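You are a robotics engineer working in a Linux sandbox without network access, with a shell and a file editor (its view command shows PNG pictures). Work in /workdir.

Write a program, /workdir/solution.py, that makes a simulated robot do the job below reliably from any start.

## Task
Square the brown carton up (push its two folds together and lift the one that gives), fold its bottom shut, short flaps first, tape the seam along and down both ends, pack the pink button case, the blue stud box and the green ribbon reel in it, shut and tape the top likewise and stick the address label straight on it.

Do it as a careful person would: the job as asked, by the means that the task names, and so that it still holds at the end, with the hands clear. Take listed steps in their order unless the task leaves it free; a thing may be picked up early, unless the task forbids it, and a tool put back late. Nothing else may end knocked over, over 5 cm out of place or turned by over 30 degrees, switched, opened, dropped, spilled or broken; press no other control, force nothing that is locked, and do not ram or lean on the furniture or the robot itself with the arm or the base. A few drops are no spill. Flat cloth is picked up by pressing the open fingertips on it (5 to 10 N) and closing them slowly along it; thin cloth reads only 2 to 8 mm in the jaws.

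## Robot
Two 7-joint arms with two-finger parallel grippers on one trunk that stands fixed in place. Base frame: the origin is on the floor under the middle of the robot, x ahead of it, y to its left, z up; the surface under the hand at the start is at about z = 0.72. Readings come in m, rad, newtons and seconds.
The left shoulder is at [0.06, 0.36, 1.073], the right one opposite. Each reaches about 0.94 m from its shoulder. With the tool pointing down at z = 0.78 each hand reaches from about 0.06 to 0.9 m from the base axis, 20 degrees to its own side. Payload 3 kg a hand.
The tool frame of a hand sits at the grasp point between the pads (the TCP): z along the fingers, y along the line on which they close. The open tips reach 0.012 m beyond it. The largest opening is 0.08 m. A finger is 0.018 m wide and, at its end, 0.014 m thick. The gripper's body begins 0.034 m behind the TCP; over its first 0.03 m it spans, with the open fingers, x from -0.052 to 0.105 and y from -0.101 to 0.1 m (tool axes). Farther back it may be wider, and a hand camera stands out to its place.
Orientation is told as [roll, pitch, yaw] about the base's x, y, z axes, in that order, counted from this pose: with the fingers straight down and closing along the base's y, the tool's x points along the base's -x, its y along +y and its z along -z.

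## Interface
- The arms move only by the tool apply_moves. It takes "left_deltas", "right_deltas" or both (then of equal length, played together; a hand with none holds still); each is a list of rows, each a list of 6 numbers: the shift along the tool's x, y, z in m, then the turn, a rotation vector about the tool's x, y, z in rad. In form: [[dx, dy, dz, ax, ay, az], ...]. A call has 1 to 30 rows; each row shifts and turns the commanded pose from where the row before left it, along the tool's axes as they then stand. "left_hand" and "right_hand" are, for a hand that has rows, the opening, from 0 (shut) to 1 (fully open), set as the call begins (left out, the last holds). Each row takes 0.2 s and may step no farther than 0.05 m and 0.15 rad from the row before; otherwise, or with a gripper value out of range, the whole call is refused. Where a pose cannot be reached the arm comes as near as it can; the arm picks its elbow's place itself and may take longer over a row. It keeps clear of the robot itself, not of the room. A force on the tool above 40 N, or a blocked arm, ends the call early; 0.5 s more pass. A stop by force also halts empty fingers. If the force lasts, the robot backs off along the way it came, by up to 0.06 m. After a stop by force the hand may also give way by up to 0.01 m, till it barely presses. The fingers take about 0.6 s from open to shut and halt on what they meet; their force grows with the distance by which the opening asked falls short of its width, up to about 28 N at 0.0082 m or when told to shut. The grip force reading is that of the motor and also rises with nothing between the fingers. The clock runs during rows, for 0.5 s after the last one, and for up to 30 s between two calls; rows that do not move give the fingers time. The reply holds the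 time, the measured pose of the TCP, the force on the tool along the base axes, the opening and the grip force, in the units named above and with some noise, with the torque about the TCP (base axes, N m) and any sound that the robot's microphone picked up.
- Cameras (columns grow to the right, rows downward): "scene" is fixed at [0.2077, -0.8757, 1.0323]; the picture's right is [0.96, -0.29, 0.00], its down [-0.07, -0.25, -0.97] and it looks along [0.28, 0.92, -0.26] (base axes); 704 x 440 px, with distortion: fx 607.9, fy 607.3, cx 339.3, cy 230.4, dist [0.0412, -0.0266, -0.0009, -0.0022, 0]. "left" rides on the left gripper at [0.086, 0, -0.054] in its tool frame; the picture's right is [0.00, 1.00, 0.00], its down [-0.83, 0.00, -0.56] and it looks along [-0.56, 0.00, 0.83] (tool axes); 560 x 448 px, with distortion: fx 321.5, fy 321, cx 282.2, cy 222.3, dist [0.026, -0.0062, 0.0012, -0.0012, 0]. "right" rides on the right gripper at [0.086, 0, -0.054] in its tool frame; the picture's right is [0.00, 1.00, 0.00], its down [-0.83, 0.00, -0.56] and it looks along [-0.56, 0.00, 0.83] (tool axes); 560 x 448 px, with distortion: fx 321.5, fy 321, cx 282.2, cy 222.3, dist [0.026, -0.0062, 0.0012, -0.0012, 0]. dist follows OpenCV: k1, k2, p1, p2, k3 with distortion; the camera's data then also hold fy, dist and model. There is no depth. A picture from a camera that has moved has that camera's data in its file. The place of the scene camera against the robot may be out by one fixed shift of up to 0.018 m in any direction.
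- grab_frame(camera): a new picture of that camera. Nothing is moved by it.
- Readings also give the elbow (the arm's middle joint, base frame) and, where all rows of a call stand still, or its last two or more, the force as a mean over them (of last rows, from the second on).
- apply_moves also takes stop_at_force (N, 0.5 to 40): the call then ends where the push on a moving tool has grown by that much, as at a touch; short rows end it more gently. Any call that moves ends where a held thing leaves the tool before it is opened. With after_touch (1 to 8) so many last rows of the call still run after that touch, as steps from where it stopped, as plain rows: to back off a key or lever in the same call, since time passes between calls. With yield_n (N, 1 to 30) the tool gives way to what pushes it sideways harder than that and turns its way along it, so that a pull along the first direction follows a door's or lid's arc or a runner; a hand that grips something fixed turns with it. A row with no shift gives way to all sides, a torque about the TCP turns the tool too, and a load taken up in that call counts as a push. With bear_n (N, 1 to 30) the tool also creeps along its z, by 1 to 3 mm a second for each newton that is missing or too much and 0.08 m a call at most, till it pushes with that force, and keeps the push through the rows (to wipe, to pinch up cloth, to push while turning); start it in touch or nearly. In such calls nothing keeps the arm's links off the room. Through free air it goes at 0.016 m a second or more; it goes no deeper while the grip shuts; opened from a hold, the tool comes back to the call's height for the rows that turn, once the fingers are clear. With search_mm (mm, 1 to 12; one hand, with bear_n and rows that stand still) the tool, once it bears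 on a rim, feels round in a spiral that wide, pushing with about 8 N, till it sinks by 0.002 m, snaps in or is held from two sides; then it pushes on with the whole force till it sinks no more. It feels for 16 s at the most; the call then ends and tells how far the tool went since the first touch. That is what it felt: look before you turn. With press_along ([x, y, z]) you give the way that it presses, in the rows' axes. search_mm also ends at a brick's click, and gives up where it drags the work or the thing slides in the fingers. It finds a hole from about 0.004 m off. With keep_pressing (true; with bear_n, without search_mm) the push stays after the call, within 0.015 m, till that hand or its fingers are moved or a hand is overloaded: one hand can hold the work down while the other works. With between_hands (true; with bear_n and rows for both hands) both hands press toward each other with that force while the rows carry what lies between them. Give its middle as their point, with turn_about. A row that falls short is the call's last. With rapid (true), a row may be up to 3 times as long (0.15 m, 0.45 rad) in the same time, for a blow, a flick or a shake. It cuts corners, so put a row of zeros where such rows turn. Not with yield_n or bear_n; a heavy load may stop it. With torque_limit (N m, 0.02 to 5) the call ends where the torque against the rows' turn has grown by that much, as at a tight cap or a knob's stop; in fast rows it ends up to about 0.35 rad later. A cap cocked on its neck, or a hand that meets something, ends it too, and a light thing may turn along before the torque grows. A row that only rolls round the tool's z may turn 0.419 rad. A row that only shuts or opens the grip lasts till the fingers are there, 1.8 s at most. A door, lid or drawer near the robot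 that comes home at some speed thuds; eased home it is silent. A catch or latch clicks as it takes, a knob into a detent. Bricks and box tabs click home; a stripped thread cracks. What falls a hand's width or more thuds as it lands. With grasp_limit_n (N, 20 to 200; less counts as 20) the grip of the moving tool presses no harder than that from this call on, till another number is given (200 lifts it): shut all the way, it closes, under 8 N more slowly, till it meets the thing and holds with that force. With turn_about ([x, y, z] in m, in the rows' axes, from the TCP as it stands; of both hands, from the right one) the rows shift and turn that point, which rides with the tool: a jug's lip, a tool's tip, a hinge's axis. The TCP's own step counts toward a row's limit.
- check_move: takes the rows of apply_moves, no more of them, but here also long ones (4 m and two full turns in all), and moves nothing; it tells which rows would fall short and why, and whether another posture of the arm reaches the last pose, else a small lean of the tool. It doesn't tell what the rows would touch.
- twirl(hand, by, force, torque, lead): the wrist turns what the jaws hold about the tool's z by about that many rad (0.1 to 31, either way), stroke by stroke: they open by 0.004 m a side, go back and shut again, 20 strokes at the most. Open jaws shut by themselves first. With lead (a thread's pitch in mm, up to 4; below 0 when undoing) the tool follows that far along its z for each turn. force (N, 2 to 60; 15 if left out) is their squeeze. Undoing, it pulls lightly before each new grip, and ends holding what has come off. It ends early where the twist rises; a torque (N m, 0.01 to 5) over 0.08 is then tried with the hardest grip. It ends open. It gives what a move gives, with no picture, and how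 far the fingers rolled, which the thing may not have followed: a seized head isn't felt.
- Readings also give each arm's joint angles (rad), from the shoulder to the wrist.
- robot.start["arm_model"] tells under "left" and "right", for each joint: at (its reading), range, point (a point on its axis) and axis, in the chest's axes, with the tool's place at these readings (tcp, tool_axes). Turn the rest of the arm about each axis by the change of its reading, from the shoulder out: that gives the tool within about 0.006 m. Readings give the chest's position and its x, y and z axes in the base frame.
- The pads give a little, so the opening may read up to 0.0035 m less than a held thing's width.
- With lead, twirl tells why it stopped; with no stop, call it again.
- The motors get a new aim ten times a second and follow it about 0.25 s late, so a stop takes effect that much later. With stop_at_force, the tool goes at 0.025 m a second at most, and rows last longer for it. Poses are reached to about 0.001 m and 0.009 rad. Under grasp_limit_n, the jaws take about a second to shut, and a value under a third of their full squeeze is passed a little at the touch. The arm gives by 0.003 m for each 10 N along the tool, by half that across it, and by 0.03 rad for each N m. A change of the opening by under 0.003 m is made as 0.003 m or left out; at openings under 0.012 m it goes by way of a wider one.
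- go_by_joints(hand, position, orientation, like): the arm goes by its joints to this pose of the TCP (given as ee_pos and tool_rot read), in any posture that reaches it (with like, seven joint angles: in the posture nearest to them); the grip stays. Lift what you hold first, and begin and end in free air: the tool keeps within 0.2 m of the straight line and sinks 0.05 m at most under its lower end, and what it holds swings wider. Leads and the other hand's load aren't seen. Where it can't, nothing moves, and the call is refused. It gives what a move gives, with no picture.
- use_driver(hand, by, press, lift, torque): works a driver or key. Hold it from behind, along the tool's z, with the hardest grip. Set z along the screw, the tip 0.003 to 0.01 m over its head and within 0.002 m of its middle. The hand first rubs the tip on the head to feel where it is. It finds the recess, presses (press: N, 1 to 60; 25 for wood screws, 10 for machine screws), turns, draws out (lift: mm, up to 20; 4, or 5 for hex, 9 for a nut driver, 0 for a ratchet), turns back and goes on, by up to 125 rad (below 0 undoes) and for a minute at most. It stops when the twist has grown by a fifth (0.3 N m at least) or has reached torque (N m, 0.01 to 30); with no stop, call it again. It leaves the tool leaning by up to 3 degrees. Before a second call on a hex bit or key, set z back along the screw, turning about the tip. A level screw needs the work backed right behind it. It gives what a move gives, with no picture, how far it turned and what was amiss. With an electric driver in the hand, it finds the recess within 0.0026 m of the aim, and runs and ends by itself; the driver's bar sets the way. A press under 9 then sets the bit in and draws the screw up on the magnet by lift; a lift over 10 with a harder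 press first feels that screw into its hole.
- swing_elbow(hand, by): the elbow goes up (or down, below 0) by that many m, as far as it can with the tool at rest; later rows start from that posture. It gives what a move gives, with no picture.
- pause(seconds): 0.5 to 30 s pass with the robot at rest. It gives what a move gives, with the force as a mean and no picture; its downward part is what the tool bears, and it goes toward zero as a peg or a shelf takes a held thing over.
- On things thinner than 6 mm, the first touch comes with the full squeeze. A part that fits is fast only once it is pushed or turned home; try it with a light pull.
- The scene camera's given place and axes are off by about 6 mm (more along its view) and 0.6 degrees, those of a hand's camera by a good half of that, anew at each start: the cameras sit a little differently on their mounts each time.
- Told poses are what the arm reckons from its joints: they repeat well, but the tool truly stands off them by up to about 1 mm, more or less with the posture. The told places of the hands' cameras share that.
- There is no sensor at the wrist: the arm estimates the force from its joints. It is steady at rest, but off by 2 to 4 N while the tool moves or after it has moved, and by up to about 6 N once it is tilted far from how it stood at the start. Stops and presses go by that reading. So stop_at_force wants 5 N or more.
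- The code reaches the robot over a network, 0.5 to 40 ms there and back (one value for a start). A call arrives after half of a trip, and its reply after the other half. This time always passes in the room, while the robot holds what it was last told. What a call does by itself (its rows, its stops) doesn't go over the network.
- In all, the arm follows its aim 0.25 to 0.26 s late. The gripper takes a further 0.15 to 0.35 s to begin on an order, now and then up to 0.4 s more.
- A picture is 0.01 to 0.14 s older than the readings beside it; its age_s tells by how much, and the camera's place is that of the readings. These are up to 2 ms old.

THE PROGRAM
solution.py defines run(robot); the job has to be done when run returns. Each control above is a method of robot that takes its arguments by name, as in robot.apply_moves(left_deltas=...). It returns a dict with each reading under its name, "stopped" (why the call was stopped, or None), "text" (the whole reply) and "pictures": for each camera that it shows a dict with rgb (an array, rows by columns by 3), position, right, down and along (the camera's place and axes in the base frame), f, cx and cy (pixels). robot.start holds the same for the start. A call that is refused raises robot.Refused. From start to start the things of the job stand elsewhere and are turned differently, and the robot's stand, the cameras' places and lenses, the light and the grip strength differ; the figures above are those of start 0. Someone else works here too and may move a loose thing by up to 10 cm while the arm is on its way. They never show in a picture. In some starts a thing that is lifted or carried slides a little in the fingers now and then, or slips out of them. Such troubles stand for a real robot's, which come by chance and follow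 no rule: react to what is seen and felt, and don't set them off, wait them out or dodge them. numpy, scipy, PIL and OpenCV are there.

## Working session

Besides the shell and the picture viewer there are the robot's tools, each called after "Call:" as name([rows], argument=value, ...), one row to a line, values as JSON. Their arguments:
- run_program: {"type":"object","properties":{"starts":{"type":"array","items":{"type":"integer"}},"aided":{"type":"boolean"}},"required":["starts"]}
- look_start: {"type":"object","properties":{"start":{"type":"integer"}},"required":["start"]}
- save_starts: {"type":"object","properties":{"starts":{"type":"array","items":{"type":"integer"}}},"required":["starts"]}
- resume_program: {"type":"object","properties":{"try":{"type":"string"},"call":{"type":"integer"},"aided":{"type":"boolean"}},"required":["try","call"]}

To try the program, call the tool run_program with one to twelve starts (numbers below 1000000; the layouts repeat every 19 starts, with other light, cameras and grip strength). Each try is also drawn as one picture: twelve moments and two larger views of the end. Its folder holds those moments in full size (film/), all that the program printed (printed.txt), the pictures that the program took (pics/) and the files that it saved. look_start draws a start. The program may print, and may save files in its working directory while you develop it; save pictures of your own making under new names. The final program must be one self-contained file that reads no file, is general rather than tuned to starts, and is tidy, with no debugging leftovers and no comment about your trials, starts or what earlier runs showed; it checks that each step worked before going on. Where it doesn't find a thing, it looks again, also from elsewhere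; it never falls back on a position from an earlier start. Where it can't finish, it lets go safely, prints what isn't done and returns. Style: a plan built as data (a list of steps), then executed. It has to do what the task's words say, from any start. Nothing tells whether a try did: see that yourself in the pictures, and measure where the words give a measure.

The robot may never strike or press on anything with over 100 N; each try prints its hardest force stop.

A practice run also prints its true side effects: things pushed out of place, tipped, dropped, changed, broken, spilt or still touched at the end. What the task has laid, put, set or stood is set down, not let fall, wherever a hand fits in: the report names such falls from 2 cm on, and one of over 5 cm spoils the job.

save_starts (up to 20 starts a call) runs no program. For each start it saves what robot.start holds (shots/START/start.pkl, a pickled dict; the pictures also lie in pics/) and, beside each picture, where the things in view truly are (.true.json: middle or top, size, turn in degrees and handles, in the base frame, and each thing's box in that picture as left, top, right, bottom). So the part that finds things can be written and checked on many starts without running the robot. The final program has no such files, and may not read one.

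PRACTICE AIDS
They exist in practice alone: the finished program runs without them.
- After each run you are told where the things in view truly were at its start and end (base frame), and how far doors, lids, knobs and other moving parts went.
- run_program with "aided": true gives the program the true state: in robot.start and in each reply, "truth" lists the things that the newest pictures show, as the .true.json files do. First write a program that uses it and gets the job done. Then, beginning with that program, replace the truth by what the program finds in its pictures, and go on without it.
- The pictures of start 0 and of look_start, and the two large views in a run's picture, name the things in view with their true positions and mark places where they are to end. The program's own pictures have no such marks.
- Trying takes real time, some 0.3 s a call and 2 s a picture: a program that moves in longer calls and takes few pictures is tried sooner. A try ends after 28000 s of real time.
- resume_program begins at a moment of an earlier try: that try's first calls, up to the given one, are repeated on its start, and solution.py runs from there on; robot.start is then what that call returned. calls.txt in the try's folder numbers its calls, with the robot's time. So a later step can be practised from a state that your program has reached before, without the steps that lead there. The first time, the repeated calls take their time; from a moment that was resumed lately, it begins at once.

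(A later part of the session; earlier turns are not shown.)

```bash
cd /workdir/src; cat c_rig.py d_see.py
```

```text
# ---------------------------------------------------------------- obstacles and motion

class Trouble(Exception):
    """A step did not go as it should."""


Box = namedtuple("Box", "frame half")
Leg = namedtuple("Leg", "poses step gap hold", defaults=(0.02, None, 0))
Motion = namedtuple("Motion", "legs work note onward", defaults=((), None, {}))
STAND = [Box(shift(-0.1, 0, 0.54), vec(0.27, 0.6, 0.2)), Box(shift(-0.167, 0, 1.2), vec(0.05, 0.05, 0.5)),
         Box(shift(-0.09, 0, 1.55), vec(0.12, 0.06, 0.12))]
ROOMY = 0.04
TRAVEL_GAP = 0.028
ARMS_APART = 0.005
ELBOW_LEVER = 0.3
JOINT_WEIGHTS = vec(1, 1, 0.8, 0.8, 0.5, 0.4, 0.2)
REST = vec(-0.2, -0.6, 0, 2.45, 0, 1.29, -0.2)


def box_gap(balls, boxes):
    """Least distance of each set of balls from the boxes."""
    gap = np.full(balls.shape[:-2], 1.0)
    flat = balls.reshape(-1, 4)
    for frame, half in boxes if len(flat) else ():
        beyond = np.abs((flat[:, :3] - frame[:3, 3]) @ frame[:3, :3]).T - half[:, None]
        outside = np.maximum(beyond, 0)
        distance = np.sqrt((outside * outside).sum(0)) + np.minimum(beyond.max(0), 0) - flat[:, 3]
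        gap = np.minimum(gap, distance.reshape(balls.shape[:-1]).min(-1))
    return gap


def paths_of(legs):
    """Each hand's poses through the legs; a hand that a pose doesn't name stays where it is."""
    poses = [each for leg in legs for each in leg.poses]
    now = {hand: next(each[hand] for each in poses if hand in each) for hand in HANDS if any(hand in each for each in poses)}
    paths = {hand: [] for hand in now}
    for each in poses:
        now.update(each)
        for hand in now:
            paths[hand].append(now[hand])
    return paths


def with_lead_in(motion):
    """Where a first pose is too near the shoulder to be taken by the joints, the motion begins farther out."""
    first = {hand: path[0] for hand, path in paths_of(motion.legs).items()}
    entry = dict(first)
    for hand, target in first.items():
        outward = (target @ shift(z=-FLANGE_TO_TCP))[:2, 3] - shoulder(hand)[:2]
        for distance in (0, 0.025, 0.05, 0.075):
            entry[hand] = shift(*outward * distance / np.linalg.norm(outward)) @ target
            if len(postures(hand, entry[hand])) >= 30:
                break
        else:
            entry[hand] = target
    return motion._replace(legs=[motion.legs[0]._replace(poses=[entry, first] + motion.legs[0].poses)] + motion.legs[1:])


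def merit(first, second, between=1.0):
    return min(first[0], second[0], between, ROOMY) + first[1] + second[1]


class Rig:
    """The robot, with what is known of the room around it."""

    def __init__(self, robot):
        self.robot = robot
        self.reading = dict(robot.start)
        self.aim = {hand: self.measured(hand) for hand in HANDS}
        self.load = {hand: NOTHING for hand in HANDS}
        self.obstacles = {"stand": STAND}
        self.sounds = []
        self.random = np.random.default_rng(0)

    def call(self, control, **arguments):
        try:
            reply = getattr(self.robot, control)(**arguments)
        except self.robot.Refused as refusal:
            raise Trouble(f"the robot refused {control}: {refusal}") from refusal
        self.reading.update(reply)
        self.sounds += [sound.strip() for sound in str(reply.get("heard", "")).split(",") if sound]
        return reply

    def measured(self, hand):
        axes = Rotation.from_euler("xyz", self.reading[hand + "_tool_rot"]).as_matrix()
        return pose(self.reading[hand + "_ee_pos"], axes) @ DOWN

    def joints(self, hand):
        return vec(*self.reading[hand + "_joint angles"])

    def force(self, hand):
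        return vec(*self.reading[hand + "_wrist_force"])

    def gap(self, hand):
        return self.reading[hand + "_finger_gap"]

    def wait(self, seconds):
        self.call("pause", seconds=seconds)

    def move(self, paths, gap=None, step=0.035, angle=0.12, settle=0, **options):
        """Plays tool paths, {hand: [pose, ...]}; returns whether stop_at_force ended them."""
        steps = subdivide(self.aim, paths, step, angle)
        steps = {hand: poses + poses[-1:] * settle for hand, poses in steps.items()}
        for first in range(0, max(map(len, steps.values())), 30):
            for hand, poses in steps.items():
                part = [self.aim[hand]] + poses[first:first + 30]
                options[hand + "_deltas"] = [difference(a, b).tolist() for a, b in zip(part, part[1:])]
                if gap is not None:
                    options[hand + "_hand"] = gap / FULL_GAP
            reply = self.call("apply_moves", **options)
            if reply["stopped"] or "out of reach" in reply["text"]:
                self.aim = {hand: self.measured(hand) for hand in HANDS}
                if reply["stopped"] and "stop_at_force" in options:
                    return True
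                raise Trouble(reply["stopped"] or "a pose was out of reach")
            self.aim.update({hand: poses[first:first + 30][-1] for hand, poses in steps.items()})
        return False

    def set_gap(self, hands, gap, **options):
        self.move({hand: [self.aim[hand]] for hand in hands}, gap=gap, settle=4, **options)

    def boxes(self, without=()):
        return [box for name, boxes in self.obstacles.items() if name not in without for box in boxes]

    def balls(self, hand, joints=None, gap=None):
        fingers = finger_balls(self.gap(hand) if gap is None else gap)
        return arm_balls(hand, self.joints(hand) if joints is None else joints, np.vstack([fingers, self.load[hand]]))

    def tool_gap(self, balls, work=()):
        """Distance of a hand's balls from the room. At work, the hand may touch the work and its fingers the table."""
        body = len(HAND_BALLS)
        return np.minimum(box_gap(balls[..., :body, :], self.boxes(work)),
                          box_gap(balls[..., body:, :], self.boxes((*work, "table") if work else ())))

    def widest(self, hand, motion):
        gaps = [leg.gap for leg in motion.legs if leg.gap is not None and hand in leg.poses[-1]]
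        return max(gaps, default=self.gap(hand))

    def hand_balls(self, motion):
        """The balls of each hand alone along a motion."""
        for hand, path in paths_of(motion.legs).items():
            poses = np.array(subdivide({hand: path[0]}, {hand: path + motion.onward.get(hand, [])}, 0.02, 0.15)[hand])
            balls = np.vstack([HAND_BALLS, finger_balls(self.widest(hand, motion)), self.load[hand]])
            yield placed_balls(poses[:, :3, 3], poses[:, :3, :3], balls)

    def hand_gap(self, motion):
        """Distance of the hands alone from the room: a quick test before the arms are planned."""
        return min(self.tool_gap(balls, motion.work).min() for balls in self.hand_balls(motion))

    def sweeps(self, hand, first, steps, gap, work):
        """Follows a path from each first posture; gives (clearance, ease, posture, balls on the way), the best first."""
        found = []
        for joints in follow(hand, first, steps):
            balls = self.balls(hand, joints, gap)
            if not found:
                hand_room = min(self.tool_gap(balls[:, ARM_BALLS:], work).min(),
                                box_gap(balls[:, WRIST_BALLS:ARM_BALLS], self.boxes(work)).min())
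            room = min(hand_room, box_gap(balls[:, BASE_BALLS:WRIST_BALLS], self.boxes()).min(), own_gap(balls).min())
            room = min(room, ELBOW_LEVER * (JOINT_HIGH[3] - joints[:, 3].max()) - 0.004)
            margin, swing = joint_margin(joints).min(), np.abs(np.diff(joints, axis=0)).max()
            ease = (0.03 * min(margin, 0.4) + 0.1 * min(margin, 0.1) - 0.02 * max(swing - 0.4, 0)
                    - 0.001 * np.abs(joints[0] - self.joints(hand)).sum())
            found.append((room, ease, joints[0], balls))
        return sorted(found, key=lambda sweep: -min(sweep[0], ROOMY) - sweep[1])

    def rate(self, motion, keep=()):
        """The clearance that a motion leaves, and the best postures to begin it in; hands in keep stay in theirs."""
        paths = paths_of(motion.legs)
        starts = {hand: self.aim[hand] if hand in keep else path[0] for hand, path in paths.items()}
        steps = subdivide(starts, paths, 0.03, 0.14)
        sweeps = []
        for hand, path in paths.items():
            first = self.joints(hand)[None] if hand in keep else postures(hand, starts[hand])
            onward = subdivide({hand: path[-1]}, {hand: motion.onward.get(hand, path[-1:])}, 0.03, 0.14)[hand]
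            first = first[::max(1, len(first) // 16)]
            sweeps.append(self.sweeps(hand, first, steps[hand] + onward, self.widest(hand, motion), motion.work) if len(first) else [])
            if not sweeps[-1]:
                return -1.0, None
        together = len(steps[hand]) + 1
        if len(paths) == 1:
            sweeps.append([(1.0, 0.0, None, self.balls(OTHER[hand]))])
        best = (-9, None, None)
        for a, b in sorted(itertools.product(*sweeps), key=lambda pair: -merit(*pair)):
            if merit(a, b) <= best[0]:
                break
            between = ball_gap(a[3][:together, BASE_BALLS:], b[3][:together, BASE_BALLS:]).min() - ARMS_APART
            if merit(a, b, between) > best[0]:
                goals = {hand: sweep[2] for hand, sweep in zip(paths, (a, b)) if hand not in keep}
                best = (merit(a, b, between), min(a[0], b[0], between), goals)
        return best[1:]

    def choose(self, motions, keep=(), enough=ROOMY / 2, tries=10):
        """The first motion that leaves enough room, else the roomiest: (clearance, postures, motion)."""
        motions = list(motions)
        quick = [min(self.hand_gap(motion), enough) for motion in motions]
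        best = (-1.0, None, None)
        for index in np.argsort(-np.round(quick, 3), kind="stable")[:tries]:
            if best[0] >= quick[index] - 0.002:
                break
            motion = motions[index] if keep else with_lead_in(motions[index])
            room, goals = self.rate(motion, keep)
            if room > best[0]:
                best = (room, goals, motion)
        return best

    def clearance(self, hand, joints, others):
        balls = self.balls(hand, joints)
        return np.minimum.reduce([box_gap(balls[:, BASE_BALLS:], self.boxes()), own_gap(balls), ball_gap(balls, others)])

    def route(self, hand, goal, standing):
        """Joint angles to pass on a clear way to one arm's goal, or None: two random trees are grown till they meet."""
        start, others = standing[hand], self.balls(OTHER[hand], standing[OTHER[hand]])[0]
        ends = np.array([start, goal])
        end_room = self.clearance(hand, ends, others)
        if ball_gap(self.balls(hand, goal), others)[0] < TRAVEL_GAP:
            return None

        def advance(first, last):
            """The farthest clear point on a straight leg; near a tight end the way may be as tight as that end."""
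            leg = np.linspace(first, last, int(np.abs(last - first).max() / 0.04) + 2)
            away = np.abs(leg[:, None] - ends).max(-1)
            needed = np.minimum(TRAVEL_GAP, (end_room - 0.002 + 0.04 * away).min(1))
            blocked = np.flatnonzero(self.clearance(hand, leg, others) < needed)
            return leg[max(blocked[0] - 2, 0)] if len(blocked) else last

        def reaches(first, last):
            return advance(first, last) is last

        def grow(tree, target):
            branch = min(tree, key=lambda nodes: np.linalg.norm((nodes[-1] - target) * JOINT_WEIGHTS))
            tree.append(branch + [advance(branch[-1], target)])
            return tree[-1]

        if reaches(start, goal):
            return [goal]
        trees = [[start]], [[goal]]
        for attempt in range(400):
            around = (start, goal, REST, (start + goal) / 2)[self.random.integers(4)]
            sample = around + self.random.normal(size=7) * self.random.uniform(0.15, 0.8)
            own = grow(trees[attempt % 2], np.clip(sample, JOINT_LOW + 0.25, JOINT_HIGH - 0.25))
            other = grow(trees[1 - attempt % 2], own[-1])
            if other[-1] is own[-1]:
                way = own + other[-2::-1] if attempt % 2 == 0 else other + own[-2::-1]
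                short = [0]
                while short[-1] < len(way) - 1:
                    short.append(next((k for k in range(len(way) - 1, short[-1] + 1, -1) if reaches(way[short[-1]], way[k])),
                                      short[-1] + 1))
                return [way[k] for k in short[1:]]
        return None

    def travel(self, hand, route):
        """Goes by the joints, in legs short enough to stay on the checked way; by rows where a leg is refused."""
        for end in route:
            legs = np.linspace(self.joints(hand), end, math.ceil(np.abs(end - self.joints(hand)).max()) + 1)[1:]
            for joints in np.clip(legs, JOINT_LOW + 0.2, JOINT_HIGH - 0.2):
                target = tool_pose(hand, joints)
                try:
                    reply = self.call("go_by_joints", hand=hand, position=target[:3, 3].tolist(), like=joints.tolist(),
                                      orientation=Rotation.from_matrix((target @ DOWN)[:3, :3]).as_euler("xyz").tolist())
                except Trouble:
                    self.move({hand: [tool_pose(hand, between) for between in np.linspace(self.joints(hand), joints, 10)[1:]]})
                    continue
                if reply["stopped"]:
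                    self.aim = {each: self.measured(each) for each in HANDS}
                    raise Trouble(reply["stopped"])
                self.aim[hand] = target

    def take_postures(self, goals):
        """Brings the arms to joint goals one after the other, in an order for which there is a way."""
        orders = [list(goals.items()), list(goals.items())[::-1]][:len(goals)]
        for order in orders + [[(hand, REST)] + order for order in orders for hand, _ in order[1:]]:
            standing, routes = {hand: self.joints(hand) for hand in HANDS}, []
            for hand, goal in order:
                routes.append((hand, self.route(hand, goal, standing)))
                standing[hand] = goal
                if routes[-1][1] is None:
                    break
            else:
                for hand, route in routes:
                    self.travel(hand, route)
                return
        raise Trouble("the arms find no way to their places")

    def park(self, *hands):
        goals = {hand: REST for hand in hands if np.abs(self.joints(hand) - REST).max() > 0.2}
        if goals:
            self.take_postures(goals)

    def prepare(self, motions, keep=(), least=0.0, **limits):
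        """Chooses among motions and brings the hands to the first poses of the chosen one."""
        room, goals, motion = self.choose(motions, keep, **limits)
        if room < least:
            raise Trouble("there is no room for the hands")
        for _ in range(3):
            self.take_postures(goals)
            goals = {hand: joints for hand, joints in goals.items() if np.abs(self.joints(hand) - joints).max() > 0.15}
            if not goals or self.rate(motion, HANDS)[0] > min(room, ROOMY / 2) - 0.005:
                return motion
        raise Trouble("the arms don't take the postures that they need")

    def play(self, legs):
        for leg in legs:
            self.move(paths_of([leg]), gap=leg.gap, step=leg.step, angle=0.07 if leg.step < 0.015 else 0.12)
            if leg.hold:
                self.wait(leg.hold)

    def perform(self, motions, **limits):
        self.play(self.prepare(motions, **limits).legs)


# ---------------------------------------------------------------- cameras

TABLE = 0.72
CAMERA_MOUNT = shift(0.0865, 0, -0.0535) @ turn(Y, -34.1) @ turn(Z, 90)


def viewpoint(target, distance, tilt, yaw):
    """Tool pose whose camera sees the target from that far, tilted from the vertical toward the yaw's direction."""
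    camera = place(*target, yaw) @ turn(Y, -tilt) @ DOWN @ turn(Z, 90) @ shift(z=-distance)
    return camera @ np.linalg.inv(CAMERA_MOUNT)
```

```bash
cd /workdir/src; cat e_things.py g_layout.py
```

```text
# ---------------------------------------------------------------- the things and their measures

HALF_WIDTH, HALF_LENGTH, WALL, FLAP, BOARD = 0.0735, 0.1085, 0.096, 0.07, 0.0035
LEFT_FOLD, RIGHT_FOLD, SHORT_WALL = 0.105, -0.245, 0.14
HALF_TUBE = WALL / 2 + FLAP
UPRIGHT, BOTTOM_UP = 0.099, 0.167
Standing = namedtuple("Standing", "frame rim short long")
GOODS = {"pink button case": vec(0.04, 0.026, 0.015), "blue stud box": vec(0.0425, 0.025, 0.016),
         "green ribbon reel": vec(0.028, 0.028, 0.014)}
REEL = "green ribbon reel"
GUN_HALF_HEIGHT, HANDLE_WIDTH = 0.029, 0.0218
GUN_GRIP = shift(-0.182, 0.033) @ DOWN
GUN_BALLS = np.array([(0, 0, -0.015, 0.015), (0, 0, 0.015, 0.015), (-0.04, 0.02, 0, 0.034), (-0.106, 0.06, 0, 0.058)]
                     + [(x, 0.033, 0, 0.019) for x in np.arange(-0.18, -0.29, -0.026)])
LABEL_HALF = vec(0.057, 0.038)
FEEDER_HEIGHT = 0.075
LABEL_BALLS = np.array([(x, 0, z, 0.025) for x in (-0.02, 0.02) for z in (0.03, 0.06, 0.09)])


def block(frame, half_x, half_y, height):
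    """A box that stands on a frame."""
    return Box(frame @ shift(z=height / 2), vec(half_x, half_y, height / 2))


def flat_boxes(frame):
    return [block(frame @ shift(y=(LEFT_FOLD + RIGHT_FOLD) / 2), HALF_TUBE, (LEFT_FOLD - RIGHT_FOLD) / 2, 0.012)]


def tube_boxes(frame, half=HALF_TUBE):
    return [block(frame, half, HALF_LENGTH + 0.005, 2 * HALF_WIDTH)]


def hinge(carton, side):
    """Frame of an upper flap's hinge, with x out of the wall; the long walls are at 0 and 180 degrees."""
    long = side % 180 == 0
    return carton.frame @ turn(Z, side) @ shift(0.072 if long else 0.105, 0, carton.rim - (0 if long else 0.004))


def on_flap(angle, reach, off):
    """A point beside a flap that is folded inward by the angle: so far from the hinge, so far off its outer face."""
    return shift(off * cos(angle) - reach * sin(angle), 0, reach * cos(angle) + off * sin(angle))


def standing_boxes(carton):
    flaps = [(side, carton.short, HALF_WIDTH) if side % 180 else (side, carton.long, HALF_LENGTH) for side in (0, 90, 180, 270)]
    return [block(carton.frame, HALF_WIDTH, HALF_LENGTH, carton.rim)] + [
        block(hinge(carton, side) @ turn(Y, -angle), BOARD / 2, half, FLAP) for side, angle, half in flaps]


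def lid(carton):
    """Frame in the middle of the shut flaps' outer face, with y along the seam."""
    return carton.frame @ shift(z=carton.rim + BOARD / 2)


def gun_boxes(frame):
    """The gun's frame sits in its roller, with x along the handle and y toward the roll."""
    roll = [Box(frame @ shift(-0.106, 0.06) @ turn(Z, angle), vec(0.05, 0.0225, GUN_HALF_HEIGHT)) for angle in (0, 45, 90, 135)]
    return roll + [Box(frame @ shift(-0.03, 0.015), vec(0.045, 0.028, GUN_HALF_HEIGHT)),
                   Box(frame @ shift(-0.23, 0.033), vec(0.066, 0.012, 0.016))]


def feeder_boxes(label):
    """The label's frame sits in its middle, with x away from the end that juts out."""
    return [block(label @ shift(0.013, 0, -FEEDER_HEIGHT), 0.072, 0.06, FEEDER_HEIGHT)]


def goods_boxes(name, frame):
    half = GOODS[name]
    if name == REEL:
        return [Box(frame @ turn(Z, angle), half * (0.97, 0.4, 1)) for angle in (0, 45, 90, 135)]
    return [Box(frame, half)]


def held(balls, grip):
    """Balls of a thing as they ride with the tool that holds it."""
    return np.c_[carry(np.linalg.inv(grip), balls[:, :3]), balls[:, 3]]


def goods_balls(name):
    half = GOODS[name]
    return np.array([(x, y, 0, half[2] * 1.2) for x in np.linspace(-1, 1, 3) * (half[0] - half[2])
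                     for y in vec(-1, 1) * (half[1] - half[2])])


# ---------------------------------------------------------------- choice of the places to work at

Places = namedtuple("Places", "flat work flip")
Trial = namedtuple("Trial", "carton motions gun", defaults=(False,))
SPARE = 0.018
SPREAD = -55


def surface_points(boxes, spacing=0.02):
    """Points on the boxes' upright faces, as balls without size."""
    points = []
    for frame, half in boxes:
        grid = np.array(list(itertools.product(*(np.linspace(-1, 1, math.ceil(2 * size / spacing) + 1) for size in half))))
        points.append(carry(frame, grid[np.abs(grid[:, :2]).max(1) == 1] * half))
    return np.pad(np.vstack(points), ((0, 0), (0, 1)))


def sweep_boxes(boxes_at, start, end):
    return [box for part in np.linspace(0, 1, 5) for box in boxes_at(blend(start, end, part))]


class Planner:
    """Tries motions out on a copy of the rig, in which the arms rest and the goods are left out."""

    def __init__(self, rig):
        self.rig = copy.copy(rig)
        self.room = {name: boxes for name, boxes in rig.obstacles.items() if name not in GOODS and name != "carton"}
        self.table = self.room["table"][0]

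    def attempt(self, trial, goods=None):
        rig = self.rig
        rig.obstacles = {name: boxes for name, boxes in self.room.items() if name != "gun" or not trial.gun}
        rig.obstacles.update(goods or {}, carton=trial.carton)
        rig.load = {"left": NOTHING, "right": held(GUN_BALLS, GUN_GRIP) if trial.gun else NOTHING}
        rig.reading = {hand + "_joint angles": REST for hand in HANDS}
        rig.reading.update(left_finger_gap=FULL_GAP, right_finger_gap=HANDLE_WIDTH if trial.gun else FULL_GAP)
        room, _, motion = rig.choose(trial.motions, enough=SPARE)
        return room, motion

    def margin(self, boxes, overhang=0.0):
        """How far the boxes stay from the table's edges and from the things that are not to be moved."""
        points = surface_points(boxes)
        inside = (self.table.half[:2] - np.abs(carry(np.linalg.inv(self.table.frame), points[:, :3])[:, :2])).min()
        return min(inside + overhang, box_gap(points, [box for name in self.room if name != "table" for box in self.room[name]]))

    def best_place(self, candidates, margin_at, trials_at):
        """The first candidate with room to spare for all its trials, else the roomiest; and what sweeps over the table there."""
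        best = (0.0, None, None)
        for frame in candidates:
            room, swept = min(margin_at(frame), SPARE), []
            for trial in trials_at(frame):
                if room <= best[0] + 0.001:
                    break
                clearance, motion = self.attempt(trial)
                room = min(room, clearance)
                if motion:
                    swept += [surface_points(trial.carton)] + [balls.reshape(-1, 4) for balls in self.rig.hand_balls(motion)]
            if room > best[0] + 0.001:
                best = (room, frame, np.vstack(swept))
            if best[0] >= SPARE - 0.003:
                break
        if best[1] is None:
            raise Trouble("there is no room on the table to work in")
        return best[1:]

    @staticmethod
    def around(x, y, yaw, steps):
        """Places on the table near a preferred one, the nearest first."""
        offsets = sorted(itertools.product(range(-2, 3), repeat=3), key=lambda each: sum(abs(k) ** 1.5 for k in each))
        return [place(x + a * steps[0], y + b * steps[1], TABLE, yaw + c * steps[2]) for a, b, c in offsets]

    def work_place(self, front, middle):
        """Where the flaps are folded and taped and the goods are packed: turned a little, for the sake of the gun hand."""
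        def trials(frame):
            for rim, long in ((UPRIGHT, SPREAD), (BOTTOM_UP, 0)):
                shut, opened = Standing(frame, rim, 90, 90), Standing(frame, rim, 0, long)
                yield Trial(standing_boxes(shut), tape_start_motions(shut, GUN_GRIP), True)
                yield Trial(standing_boxes(opened), tuck_motions(opened))
                yield Trial(standing_boxes(opened._replace(short=90)), close_motions(opened))
                yield Trial(standing_boxes(shut), tape_end_motions(shut, GUN_GRIP), True)
            opened = Standing(frame, UPRIGHT, 0, 0)
            yield Trial(standing_boxes(opened), spread_motions(opened))

        x = max(front + 0.115, 0.4)
        return self.best_place(self.around(x, middle, -16 - 160 * (x - 0.4), (0.012, 0.025, 5)),
                               lambda frame: self.margin(standing_boxes(Standing(frame, UPRIGHT, 0, 0)), 0.01), trials)

    def flip_place(self, work):
        def trials(frame):
            taped, lying = Standing(frame, BOTTOM_UP, 90, 90), tube_boxes(frame, BOTTOM_UP / 2)
            yield Trial(standing_boxes(taped), lay_motions(frame, frame))
            yield Trial(lying, raise_motions(frame, work))
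            yield Trial(standing_boxes(taped._replace(frame=work)), turn_motions(taped._replace(frame=work), frame))

        return self.best_place(self.around(work[0, 3] + 0.04, work[1, 3], 0, (0.02, 0.02, 4)),
                               lambda frame: self.margin(tube_boxes(frame, 0.1)), trials)

    def flat_place(self, flat, work, front, middle):
        """Where the carton is squared: where it lies if there is room, else it is dragged."""
        def trials(frame):
            yield Trial(flat_boxes(frame), square_motions(frame))
            yield Trial(tube_boxes(frame), stand_motions(frame, work))
            if frame is not flat:
                yield Trial(sweep_boxes(flat_boxes, flat, frame), drag_motions(flat, frame))

        def margin(frame):
            return SPARE if frame is flat else self.margin(sweep_boxes(flat_boxes, blend(flat, frame, 0.3), frame), 0.06) + 0.008

        return self.best_place([flat] + self.around(max(front + 0.125, 0.39), middle + 0.06, 0, (0.02, 0.016, 7)), margin, trials)

    def places(self, flat, gun, label):
        """The three places, and the balls of all that will sweep over the table at the goods' height."""
        front = self.table.frame[0, 3] - self.table.half[0]
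        middle = (gun[1, 3] + label[1, 3]) / 2 + 0.02
        work, swept_work = self.work_place(front, middle)
        flip, swept_flip = self.flip_place(work)
        squaring, swept_flat = self.flat_place(flat, work, front, middle)
        swept = np.vstack([swept_work, swept_flip, swept_flat, surface_points(sweep_boxes(tube_boxes, squaring, work))])
        return Places(squaring, work, flip), swept[swept[:, 2] - swept[:, 3] < TABLE + 0.05]

    def reachable(self, name, frame, work, others):
        """Whether one of the goods can be taken from there once the open carton stands at the work place."""
        trial = Trial(standing_boxes(Standing(work, UPRIGHT, 0, SPREAD)), pick_motions(name, frame, packing_grips(name), HANDS))
        return self.attempt(trial, others)[0] > 0.01

    def in_the_way(self, name, frame, work, swept, others):
        return box_gap(swept, goods_boxes(name, frame)) < 0.01 or not self.reachable(name, frame, work, others)

    def free_spots(self, name, frame, work, swept, others):
        """Places where one of the goods is out of the way, the nearest first."""
        half, crowd = GOODS[name], [box for boxes in others.values() for box in boxes]
        grid = frame[:3, 3] + vec(*itertools.product(np.arange(-0.3, 0.3, 0.015), np.arange(-0.55, 0.55, 0.015), [0]))
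        probes = np.pad(grid, ((0, 0), (0, 1)), constant_values=half[1])[:, None]
        fixed = [box for key in self.room if key != "table" for box in self.room[key]]
        free = (box_gap(probes, fixed + crowd) > 0.02) & (box_gap(probes - (0, 0, 0.03, half[1]), [self.table]) < -0.01)
        grid = grid[free][ball_gap(probes[free], swept) > 0.012]
        for position in grid[np.argsort(np.linalg.norm(grid - frame[:3, 3], axis=1))]:
            for angle in (0,) if name == REEL else sorted(range(0, 180, 30), key=lambda each: abs(sin(each - yaw_of(frame)))):
                spot = place(*position, angle)
                boxes = goods_boxes(name, spot)
                if (self.margin(boxes) > 0.008 and box_gap(surface_points(boxes), crowd) > 0.028 and box_gap(swept, boxes) > 0.014
                        and self.reachable(name, spot, work, others)):
                    yield spot
```

```bash
cd /workdir/src; cat f_motions.py
```

```text
# ---------------------------------------------------------------- motions; each function gives its variants, the best first

SQUEEZE = 0.0055
AT_CARTON = ("carton",)


def drag_motions(start, end):
    """Both hands press on the flat carton and slide it over the table."""
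    def press(frame, lift=0.0):
        return {"left": pointing(frame @ shift(0, 0.05, 0.006 + lift), -90),
                "right": pointing(frame @ shift(0, -0.2, 0.009 + lift), -90)}

    yield Motion([Leg([press(start, 0.12), press(start, 0.02)], gap=0.048), Leg([press(start)], 0.005),
                  Leg([press(blend(start, end, part)) for part in np.linspace(0.2, 1, 5)], 0.008),
                  Leg([press(end, 0.12)])], AT_CARTON)


def square_motions(flat):
    """The folds are pushed together; the right one gives and is lifted over the top, so that it springs back square."""
    def left(along, height):
        return {"left": pointing(flat @ shift(0, LEFT_FOLD + along, height) @ turn(X, -8), -90, -FINGER_HALF_WIDTH)}

    def right(along, height, lean=20):
        return {"right": pointing(flat @ shift(0, along, height) @ turn(X, lean), -90, FINGER_HALF_WIDTH)}

    def arc(angle, reach):
        lean = 20 - max(angle - 90, 0) / 3
        return right(RIGHT_FOLD + SHORT_WALL - reach * cos(angle), BOARD + reach * sin(angle), lean)

    outside = RIGHT_FOLD - 0.011
    yield Motion([
        Leg([left(0.01, 0.13) | right(outside, 0.13), left(0.01, 0.02) | right(outside, 0.02)], gap=0.048),
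        Leg([left(0.01, 0.004) | right(outside, 0.0084), left(-0.005, 0.002) | right(RIGHT_FOLD + 0.005, 0.008)], 0.004),
        Leg([left(-0.005, 0.003) | arc(5, 0.135), left(-0.004, 0.003) | arc(10, 0.136), left(-0.002, 0.004) | arc(20, 0.139),
             left(0, 0.004) | arc(30, 0.14), left(0, 0.004) | arc(35, 0.14)], 0.004),
        Leg([left(0.004, 0.02), left(0.02, 0.1), left(0.11, 0.22)]),
        Leg([arc(angle, 0.14) for angle in range(40, 91, 10)] + [arc(angle, 0.138) for angle in (100, 110, 120, 130, 134)],
            0.006, hold=2),
        Leg([arc(125, 0.16), arc(105, 0.16), arc(90, 0.16), arc(90, 0.25)], 0.012)], AT_CARTON)


def palms(body, point, spin, depth, lean):
    """Both hands' fingertips on the short walls of a body; the wrists lean that far toward the spin from its z."""
    result = {}
    for hand in HANDS:
        wall = body @ shift(point[0], SIDE[hand] * HALF_LENGTH, point[1]) @ turn(Y, spin - 90) @ turn(X, 90 * SIDE[hand])
        result[hand] = wall @ shift(FINGER_HALF_WIDTH, 0, depth) @ turn(Y, -lean) @ fingertip(FINGER_HALF_WIDTH)
    return result


def squeezed_carry(bodies, point, spin, lean, gap):
    """Takes a body between both hands at its first pose and sets it down at its last; the second leg is the squeeze."""
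    def at(body, depth):
        return palms(body, point, spin, depth, lean)

    first, last = bodies[0], bodies[-1]
    return Motion([Leg([at(raised(first, 0.09), -0.032), at(first, -0.028)], gap=gap),
                   Leg([at(first, -0.012), at(first, SQUEEZE)], 0.005),
                   Leg([at(body, SQUEEZE) for body in bodies[1:-1]], 0.01),
                   Leg([at(last, SQUEEZE), at(last, -0.008)], 0.004),
                   Leg([at(last, -0.022), at(raised(last, 0.1), -0.03)])], AT_CARTON)


def quarter_turn(start, end, half_x, half_z, lift):
    """Poses of a body's middle while it is tipped away from the robot, just clear of the table."""
    def at(angle, above):
        return raised(blend(start, end, angle / 90), above + half_z * cos(angle) + half_x * sin(angle)) @ turn(Y, angle)

    return [at(0, 0)] + [at(angle, lift) for angle in range(0, 91, 10)] + [at(90, 0)]


def stand_motions(start, end):
    """The lying tube is stood on its top flaps."""
    bodies = quarter_turn(start, end, HALF_TUBE, HALF_WIDTH, 0.012)
    return (squeezed_carry(bodies, (-0.025, height), spin, lean, 0.04)
            for lean in (12, 22) for height, spin in ((0.029, -25), (0.035, -40)))


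def lay_motions(start, end):
    """The carton, taped bottom up, is laid on its side with its open end toward the robot."""
    bodies = quarter_turn(start, end, HALF_WIDTH, (BOTTOM_UP + BOARD / 2) / 2, 0.012)
    return (squeezed_carry(bodies, (-0.05, 0.056), spin, lean, 0.014) for lean in (12, 22) for spin in (-75, -85, -65))


def raise_motions(start, end):
    """One hand pinches the upper flap of the lying carton and turns it upright."""
    half = (BOTTOM_UP + BOARD / 2) / 2
    bodies = quarter_turn(start, end, half, HALF_WIDTH, 0.02)
    for slant, spin, hand in itertools.product((30, 15, 45, 0), (90, -90), HANDS):
        grip = shift(0.016 - half, 0, HALF_WIDTH - BOARD / 2) @ turn(Z, -SIDE[hand] * slant) @ turn(Y, 90) @ turn(Z, spin)
        first, last = bodies[0] @ grip, bodies[-1] @ grip
        yield Motion([Leg([{hand: raised(first, 0.03) @ shift(z=-0.07)}, {hand: first @ shift(z=-0.045)}], gap=0.034),
                      Leg([{hand: first}], 0.01), Leg([{hand: first}], gap=0, hold=1),
                      Leg([{hand: body @ grip} for body in bodies[1:-1]], 0.012), Leg([{hand: raised(last, 0.002)}], 0.004),
                      Leg([{hand: raised(last, 0.002)}], gap=0.03, hold=1), Leg([{hand: last @ shift(z=-0.08)}])], AT_CARTON, hand)


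def turn_motions(carton, end):
    """The standing carton is carried to another place and heading."""
    bodies = [carton.frame] + [raised(blend(carton.frame, end, part), 0.004) for part in np.linspace(0, 1, 6)] + [end]
    return (squeezed_carry(bodies, (0, carton.rim - 0.04), spin, 62, 0.06) for spin in (25, 0, 40))


def tuck_motions(carton):
    """Both short flaps are folded in, well past square, and held there."""
    def at(inward, height):
        return {hand: pointing(hinge(carton, 90 * SIDE[hand]) @ shift(-inward, 0, height), -90 * SIDE[hand], 0, -0.055 * SIDE[hand])
                for hand in HANDS}

    arc = [at(reach * sin(angle), reach * cos(angle)) for angle, reach in ((0, .05), (20, .048), (40, .045), (60, .04), (75, .037))]
    deepest = at(0.024, -0.033) if carton.rim == BOTTOM_UP else at(0.029, -0.028)
    yield Motion([Leg([at(-0.025, 0.11), at(-0.025, 0.05)], gap=FULL_GAP),
                  Leg(arc + [at(0.035, 0), at(0.033, -0.018), deepest], 0.007, hold=8),
                  Leg([at(0.035, -0.015), at(0.04, 0), at(0.04, 0.04), at(0.02, 0.11)], 0.015)], AT_CARTON)


def long_flap_motions(carton, face, leans, entry, fold, hold, leave):
    """Each hand folds a long flap, from outside (face 1) or inside (-1), through (angle, reach, off) stations."""
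    for lean, sides, far_spin in itertools.product(leans, ((180, 0), (0, 180)), (0, 180)):
        def at(angle, reach, off, lift=0.0):
            result = {}
            for hand, side in zip(HANDS, sides):
                axes = turn(Y, lean + max(angle, 0) / 10) @ turn(Z, side or far_spin)
                corner = FINGER_HALF_WIDTH * np.clip(8 * face * vec(cos(angle), 0, sin(angle)) @ axes[:3, 0], -1, 1)
                point = raised(hinge(carton, side), lift) @ on_flap(angle, reach, face * (off + BOARD / 2))
                result[hand] = pointing(point @ axes, 0, corner)
            return result

        yield Motion([Leg([at(*entry[0], lift=0.05)] + [at(*station) for station in entry], gap=0.048),
                      Leg([at(*station) for station in fold], 0.01, hold=hold),
                      Leg([at(*station) for station in leave], 0.015)], AT_CARTON)


def close_motions(carton):
    """The long flaps are folded down onto the short ones and held there."""
    first = min(carton.long, 10) - 2
    fold = [(angle, 0.05 - max(angle, 0) / 18000, 0) for angle in np.linspace(first, 90, 9)] + [(90, 0.045, -0.003)]
    return long_flap_motions(carton, 1, (39, 33), [(first, 0.075, 0.022), (first, 0.055, 0.014)], fold, 9,
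                             [(70, 0.045, 0), (50, 0.045, 0), (30, 0.05, 0), (20, 0.1, 0.01)])


def spread_motions(carton):
    """The long flaps are folded outward, so that a hand can reach down between them."""
    return long_flap_motions(carton, -1, (36, 29), [(0, 0.09, 0.02), (0, 0.055, 0.02)],
                             [(angle, 0.052, 0) for angle in range(0, -106, -15)], 4,
                             [(-90, 0.055, 0), (-60, 0.06, 0.003), (-30, 0.09, 0.008), (-20, 0.13, 0.008)])


def pick_motions(name, frame, grips, hands):
    """Takes one of the goods from above; the note names the hand and the grip, counted from the thing's middle."""
    gap = min(FULL_GAP, 2 * GOODS[name][1] + 0.022)
    for grip, spin, hand in itertools.product(grips, range(0, 360, 30 if name == REEL else 180), hands):
        tool = frame @ turn(Z, spin) @ grip
        yield Motion([Leg([{hand: raised(tool, 0.13)}, {hand: raised(tool, 0.04)}], gap=gap), Leg([{hand: tool}], 0.01),
                      Leg([{hand: tool}], gap=0, hold=1), Leg([{hand: raised(tool, 0.15)}])], (name,), (hand, grip))


def level_grips(name):
    return [pointing(shift(z=-0.006) @ turn(Y, -pitch)) for pitch in (0, 15, -15)]


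def packing_grips(name):
    """A box is taken aslant near one end: under an upright hand, its other end then reaches down to the carton's floor."""
    half = GOODS[name]
    if name == REEL:
        return [pointing(shift(z=half[2] - 0.016) @ turn(Y, pitch)) for pitch in (0, 15, -15)]
    return [pointing(shift(0.014 - half[0], 0, half[2] - 0.014) @ turn(Y, -pitch)) for pitch in (24, 12, 0)]


def put_motions(name, frame, hand, grip):
    """Sets one of the goods down on the table."""
    for spin in range(0, 360, 30 if name == REEL else 180):
        tool = frame @ turn(Z, spin) @ grip
        yield Motion([Leg([{hand: raised(tool, 0.13)}, {hand: raised(tool, 0.015)}]), Leg([{hand: raised(tool, 0.001)}], 0.005),
                      Leg([{hand: raised(tool, 0.001)}], gap=2 * GOODS[name][1] + 0.016, hold=1),
                      Leg([{hand: raised(tool, 0.13)}])], (name,))


def pack_motions(name, carton, ends, hand, grip):
    """Lowers a box to one of the carton's ends, or the reel onto the boxes; the note names the end."""
    half = GOODS[name]
    corners = carry(pointing(np.eye(4)) @ np.linalg.inv(grip), list(itertools.product(*zip(-half, half))))
    along = 0.0 if name == REEL else HALF_LENGTH - BOARD - 0.002 - corners[:, 0].max()
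    for end in ends:
        def at(offset, height):
            return {hand: pointing(carton.frame @ turn(Z, 90 * end) @ shift(offset, 0, height))}

        entry, lowest = max(along - 0.012, 0.018), 0.056
        inside = max(along, 0.016)
        yield Motion([Leg([at(entry, 0.24), at(entry, 0.1)], 0.015), Leg([at(entry, 0.07), at(inside, 0.064), at(inside, lowest)], 0.005),
                      Leg([at(inside, lowest)], gap=2 * half[1] + 0.012, hold=1), Leg([at(inside, 0.22)], 0.015)], AT_CARTON, end)


def gun_motions(gun, gap):
    """Goes down to the gun's handle, takes or lets go of it, and rises again."""
    tool = gun @ GUN_GRIP
    for ahead in (0, 0.06):
        high = {"right": raised(gun @ shift(ahead) @ GUN_GRIP, 0.2)}
        yield Motion([Leg([high, {"right": raised(tool, 0.07)}, {"right": raised(tool, 0.02)}], gap=None if gap else 0.05),
                      Leg([{"right": tool}], 0.005), Leg([{"right": tool}], gap=gap, hold=1),
                      Leg([{"right": raised(tool, 0.07)}, high])], ("gun", "table"))


ROLLER = 0.012
ON_WALL = HALF_LENGTH + ROLLER
TAIL = 0.042
TACK = [(ON_WALL + 0.015, 0.04, 96), (ON_WALL + 0.01, -TAIL, 96), (ON_WALL - 0.0065, -TAIL, 96)]
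CLIMB = [(ON_WALL - 0.0065, 0.008, 96), (0.11, 0.013, 96), (0.1, 0.012, 95), (0.08, 0.011, 85)]
ALONG = [(0.06, 0.009, 65), (0.03, 0.008, 50), (-0.09, 0.008, 38)]
DESCEND = [(-HALF_LENGTH, 0.009, 35), (-0.116, 0.007, 35), (-ON_WALL, 0.001, 35), (-ON_WALL, -0.006, 35),
           (0.0027 - ON_WALL, -0.012, 35), (0.0027 - ON_WALL, -TAIL, 35)]
CUT = [(0.0027 - ON_WALL, -TAIL, slope) for slope in (46, 50, 54, 58)]
LEAVE = [(-0.13, -0.04, 54), (-0.125, 0.02, 56), (-0.03, 0.1, 60)]


def roller_poses(carton, grip, stations):
    """Stations are (place along the seam, height over the lid, slope of the gun) of the roller."""
    return [{"right": lid(carton) @ shift(0, along, height) @ turn(Z, 90) @ turn(Y, slope) @ turn(X, 90) @ grip}
            for along, height, slope in stations]


def holder(carton, along, heading, lean, height):
    """The left hand with a finger on either long flap, beside the tape."""
    point = lid(carton) @ shift(0, along, height) @ turn(Z, heading) @ turn(Y, lean)
    return {"left": pointing(point, 180, FINGER_HALF_WIDTH)}


def tape_start_motions(carton, grip):
    """The left hand holds the flaps shut while the tape is tacked to the near end and drawn up onto the lid."""
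    onward = {"right": [each["right"] for each in roller_poses(carton, grip, ALONG + DESCEND + CUT + LEAVE)]}
    tack = roller_poses(carton, grip, TACK)
    for heading, lean in ((225, 25), (225, 32), (215, 20), (235, 30)):
        def hold(height):
            return holder(carton, -0.05, heading, lean, height)

        yield Motion([Leg([hold(0.08) | tack[0]]), Leg([hold(0.08), hold(0.01)], 0.015, FULL_GAP), Leg([hold(-0.005)], 0.005),
                      Leg(tack[1:2], 0.012), Leg(tack[2:], 0.004, hold=0.5), Leg(roller_poses(carton, grip, CLIMB), 0.004),
                      Leg([hold(0.03), {"left": shift(-0.02, 0.03) @ hold(0.08)["left"]}], 0.015)], AT_CARTON, None, onward)


def tape_end_motions(carton, grip):
    """The left hand holds the carton from behind the gun while the tape is rolled down the far end and cut."""
    for heading, lean in ((90, 30), (90, 40), (105, 25), (75, 35)):
        def hold(height):
            return holder(carton, 0.06, heading, lean, height)

        yield Motion([Leg([hold(0.08) | roller_poses(carton, grip, ALONG)[-1]]), Leg([hold(0.08), hold(0.01)], 0.015, FULL_GAP),
                      Leg([hold(-0.005)], 0.005), Leg(roller_poses(carton, grip, DESCEND), 0.004),
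                      *(Leg([each], 0.004) for each in roller_poses(carton, grip, CUT)),
                      Leg(roller_poses(carton, grip, LEAVE[:2]), 0.01), Leg([hold(0.03), {"left": shift(0, 0.05) @ hold(0.1)["left"]}]),
                      Leg(roller_poses(carton, grip, LEAVE[2:]))], AT_CARTON)


def label_grip(spin):
    return shift(0.016 - LABEL_HALF[0], 0, 0.005) @ turn(Y, 135) @ turn(Z, spin) @ fingertip()


def peel_motions(label):
    """Pinches the end of the label that juts out of the feeder and peels it off; the note is the hand's spin."""
    for spin in (90, -90):
        def at(ahead, lift, back=0.0):
            return {"left": label @ shift(ahead, 0, lift) @ label_grip(spin) @ shift(z=-back)}

        yield Motion([Leg([at(0, 0.03, 0.05), at(0, 0, 0.03)], gap=0.036), Leg([at(0, 0)], 0.006), Leg([at(0, 0)], gap=0, hold=1),
                      Leg([at(0.002, 0.02), at(0.008, 0.05), at(0.02, 0.12)], 0.005)], ("feeder", "table"), spin)


def stick_motions(carton):
    """Trails the hanging label onto the lid, along the seam, and lets go; the note is where it then lies."""
    hanging = 2 * LABEL_HALF[0] - 0.016
    for aside, heading, spin in itertools.product((-0.025, 0.025), (-90, 90), (90, -90)):
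        target = lid(carton) @ shift(aside) @ turn(Z, heading)

        def at(height, back=0.0):
            along = LABEL_HALF[0] - math.sqrt(hanging ** 2 - min(height, 0.08) ** 2) - back
            return {"left": target @ shift(along, 0, height) @ turn(Y, 135) @ turn(Z, spin) @ fingertip()}

        yield Motion([Leg([at(0.16), at(0.09)], 0.015), Leg([at(height) for height in (0.08, 0.07, 0.055, 0.04, 0.025, 0.012)], 0.005),
                      Leg([at(0.017)], gap=0.012, hold=1), Leg([at(0.017, 0.04)], 0.004),
                      Leg([{"left": raised(at(0.017, 0.05)["left"], 0.08)}])], AT_CARTON, target)


def press_motions(label):
    """Dabs the label down all over with the fingertips."""
    for spin, hand in itertools.product((0, 180), HANDS):
        def at(along, height):
            return {hand: pointing(label @ shift(along, 0, height), spin)}

        dabs = [at(along, height) for along in (0, 0.023, 0.046, -0.023, -0.046) for height in (0.008, -0.003, -0.003, 0.008)]
        yield Motion([Leg([at(0, 0.08), at(0, 0.02)], gap=0.03), Leg(dabs, 0.005), Leg([at(0, 0.1)])], AT_CARTON)


def look_motions(target, distance, views):
    """Views are {hand: (tilt, heading)} of cameras that look at the target."""
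    for view in views:
        yield Motion([Leg([{hand: viewpoint(target, distance, *angles) for hand, angles in view.items()}], gap=FULL_GAP)])
```

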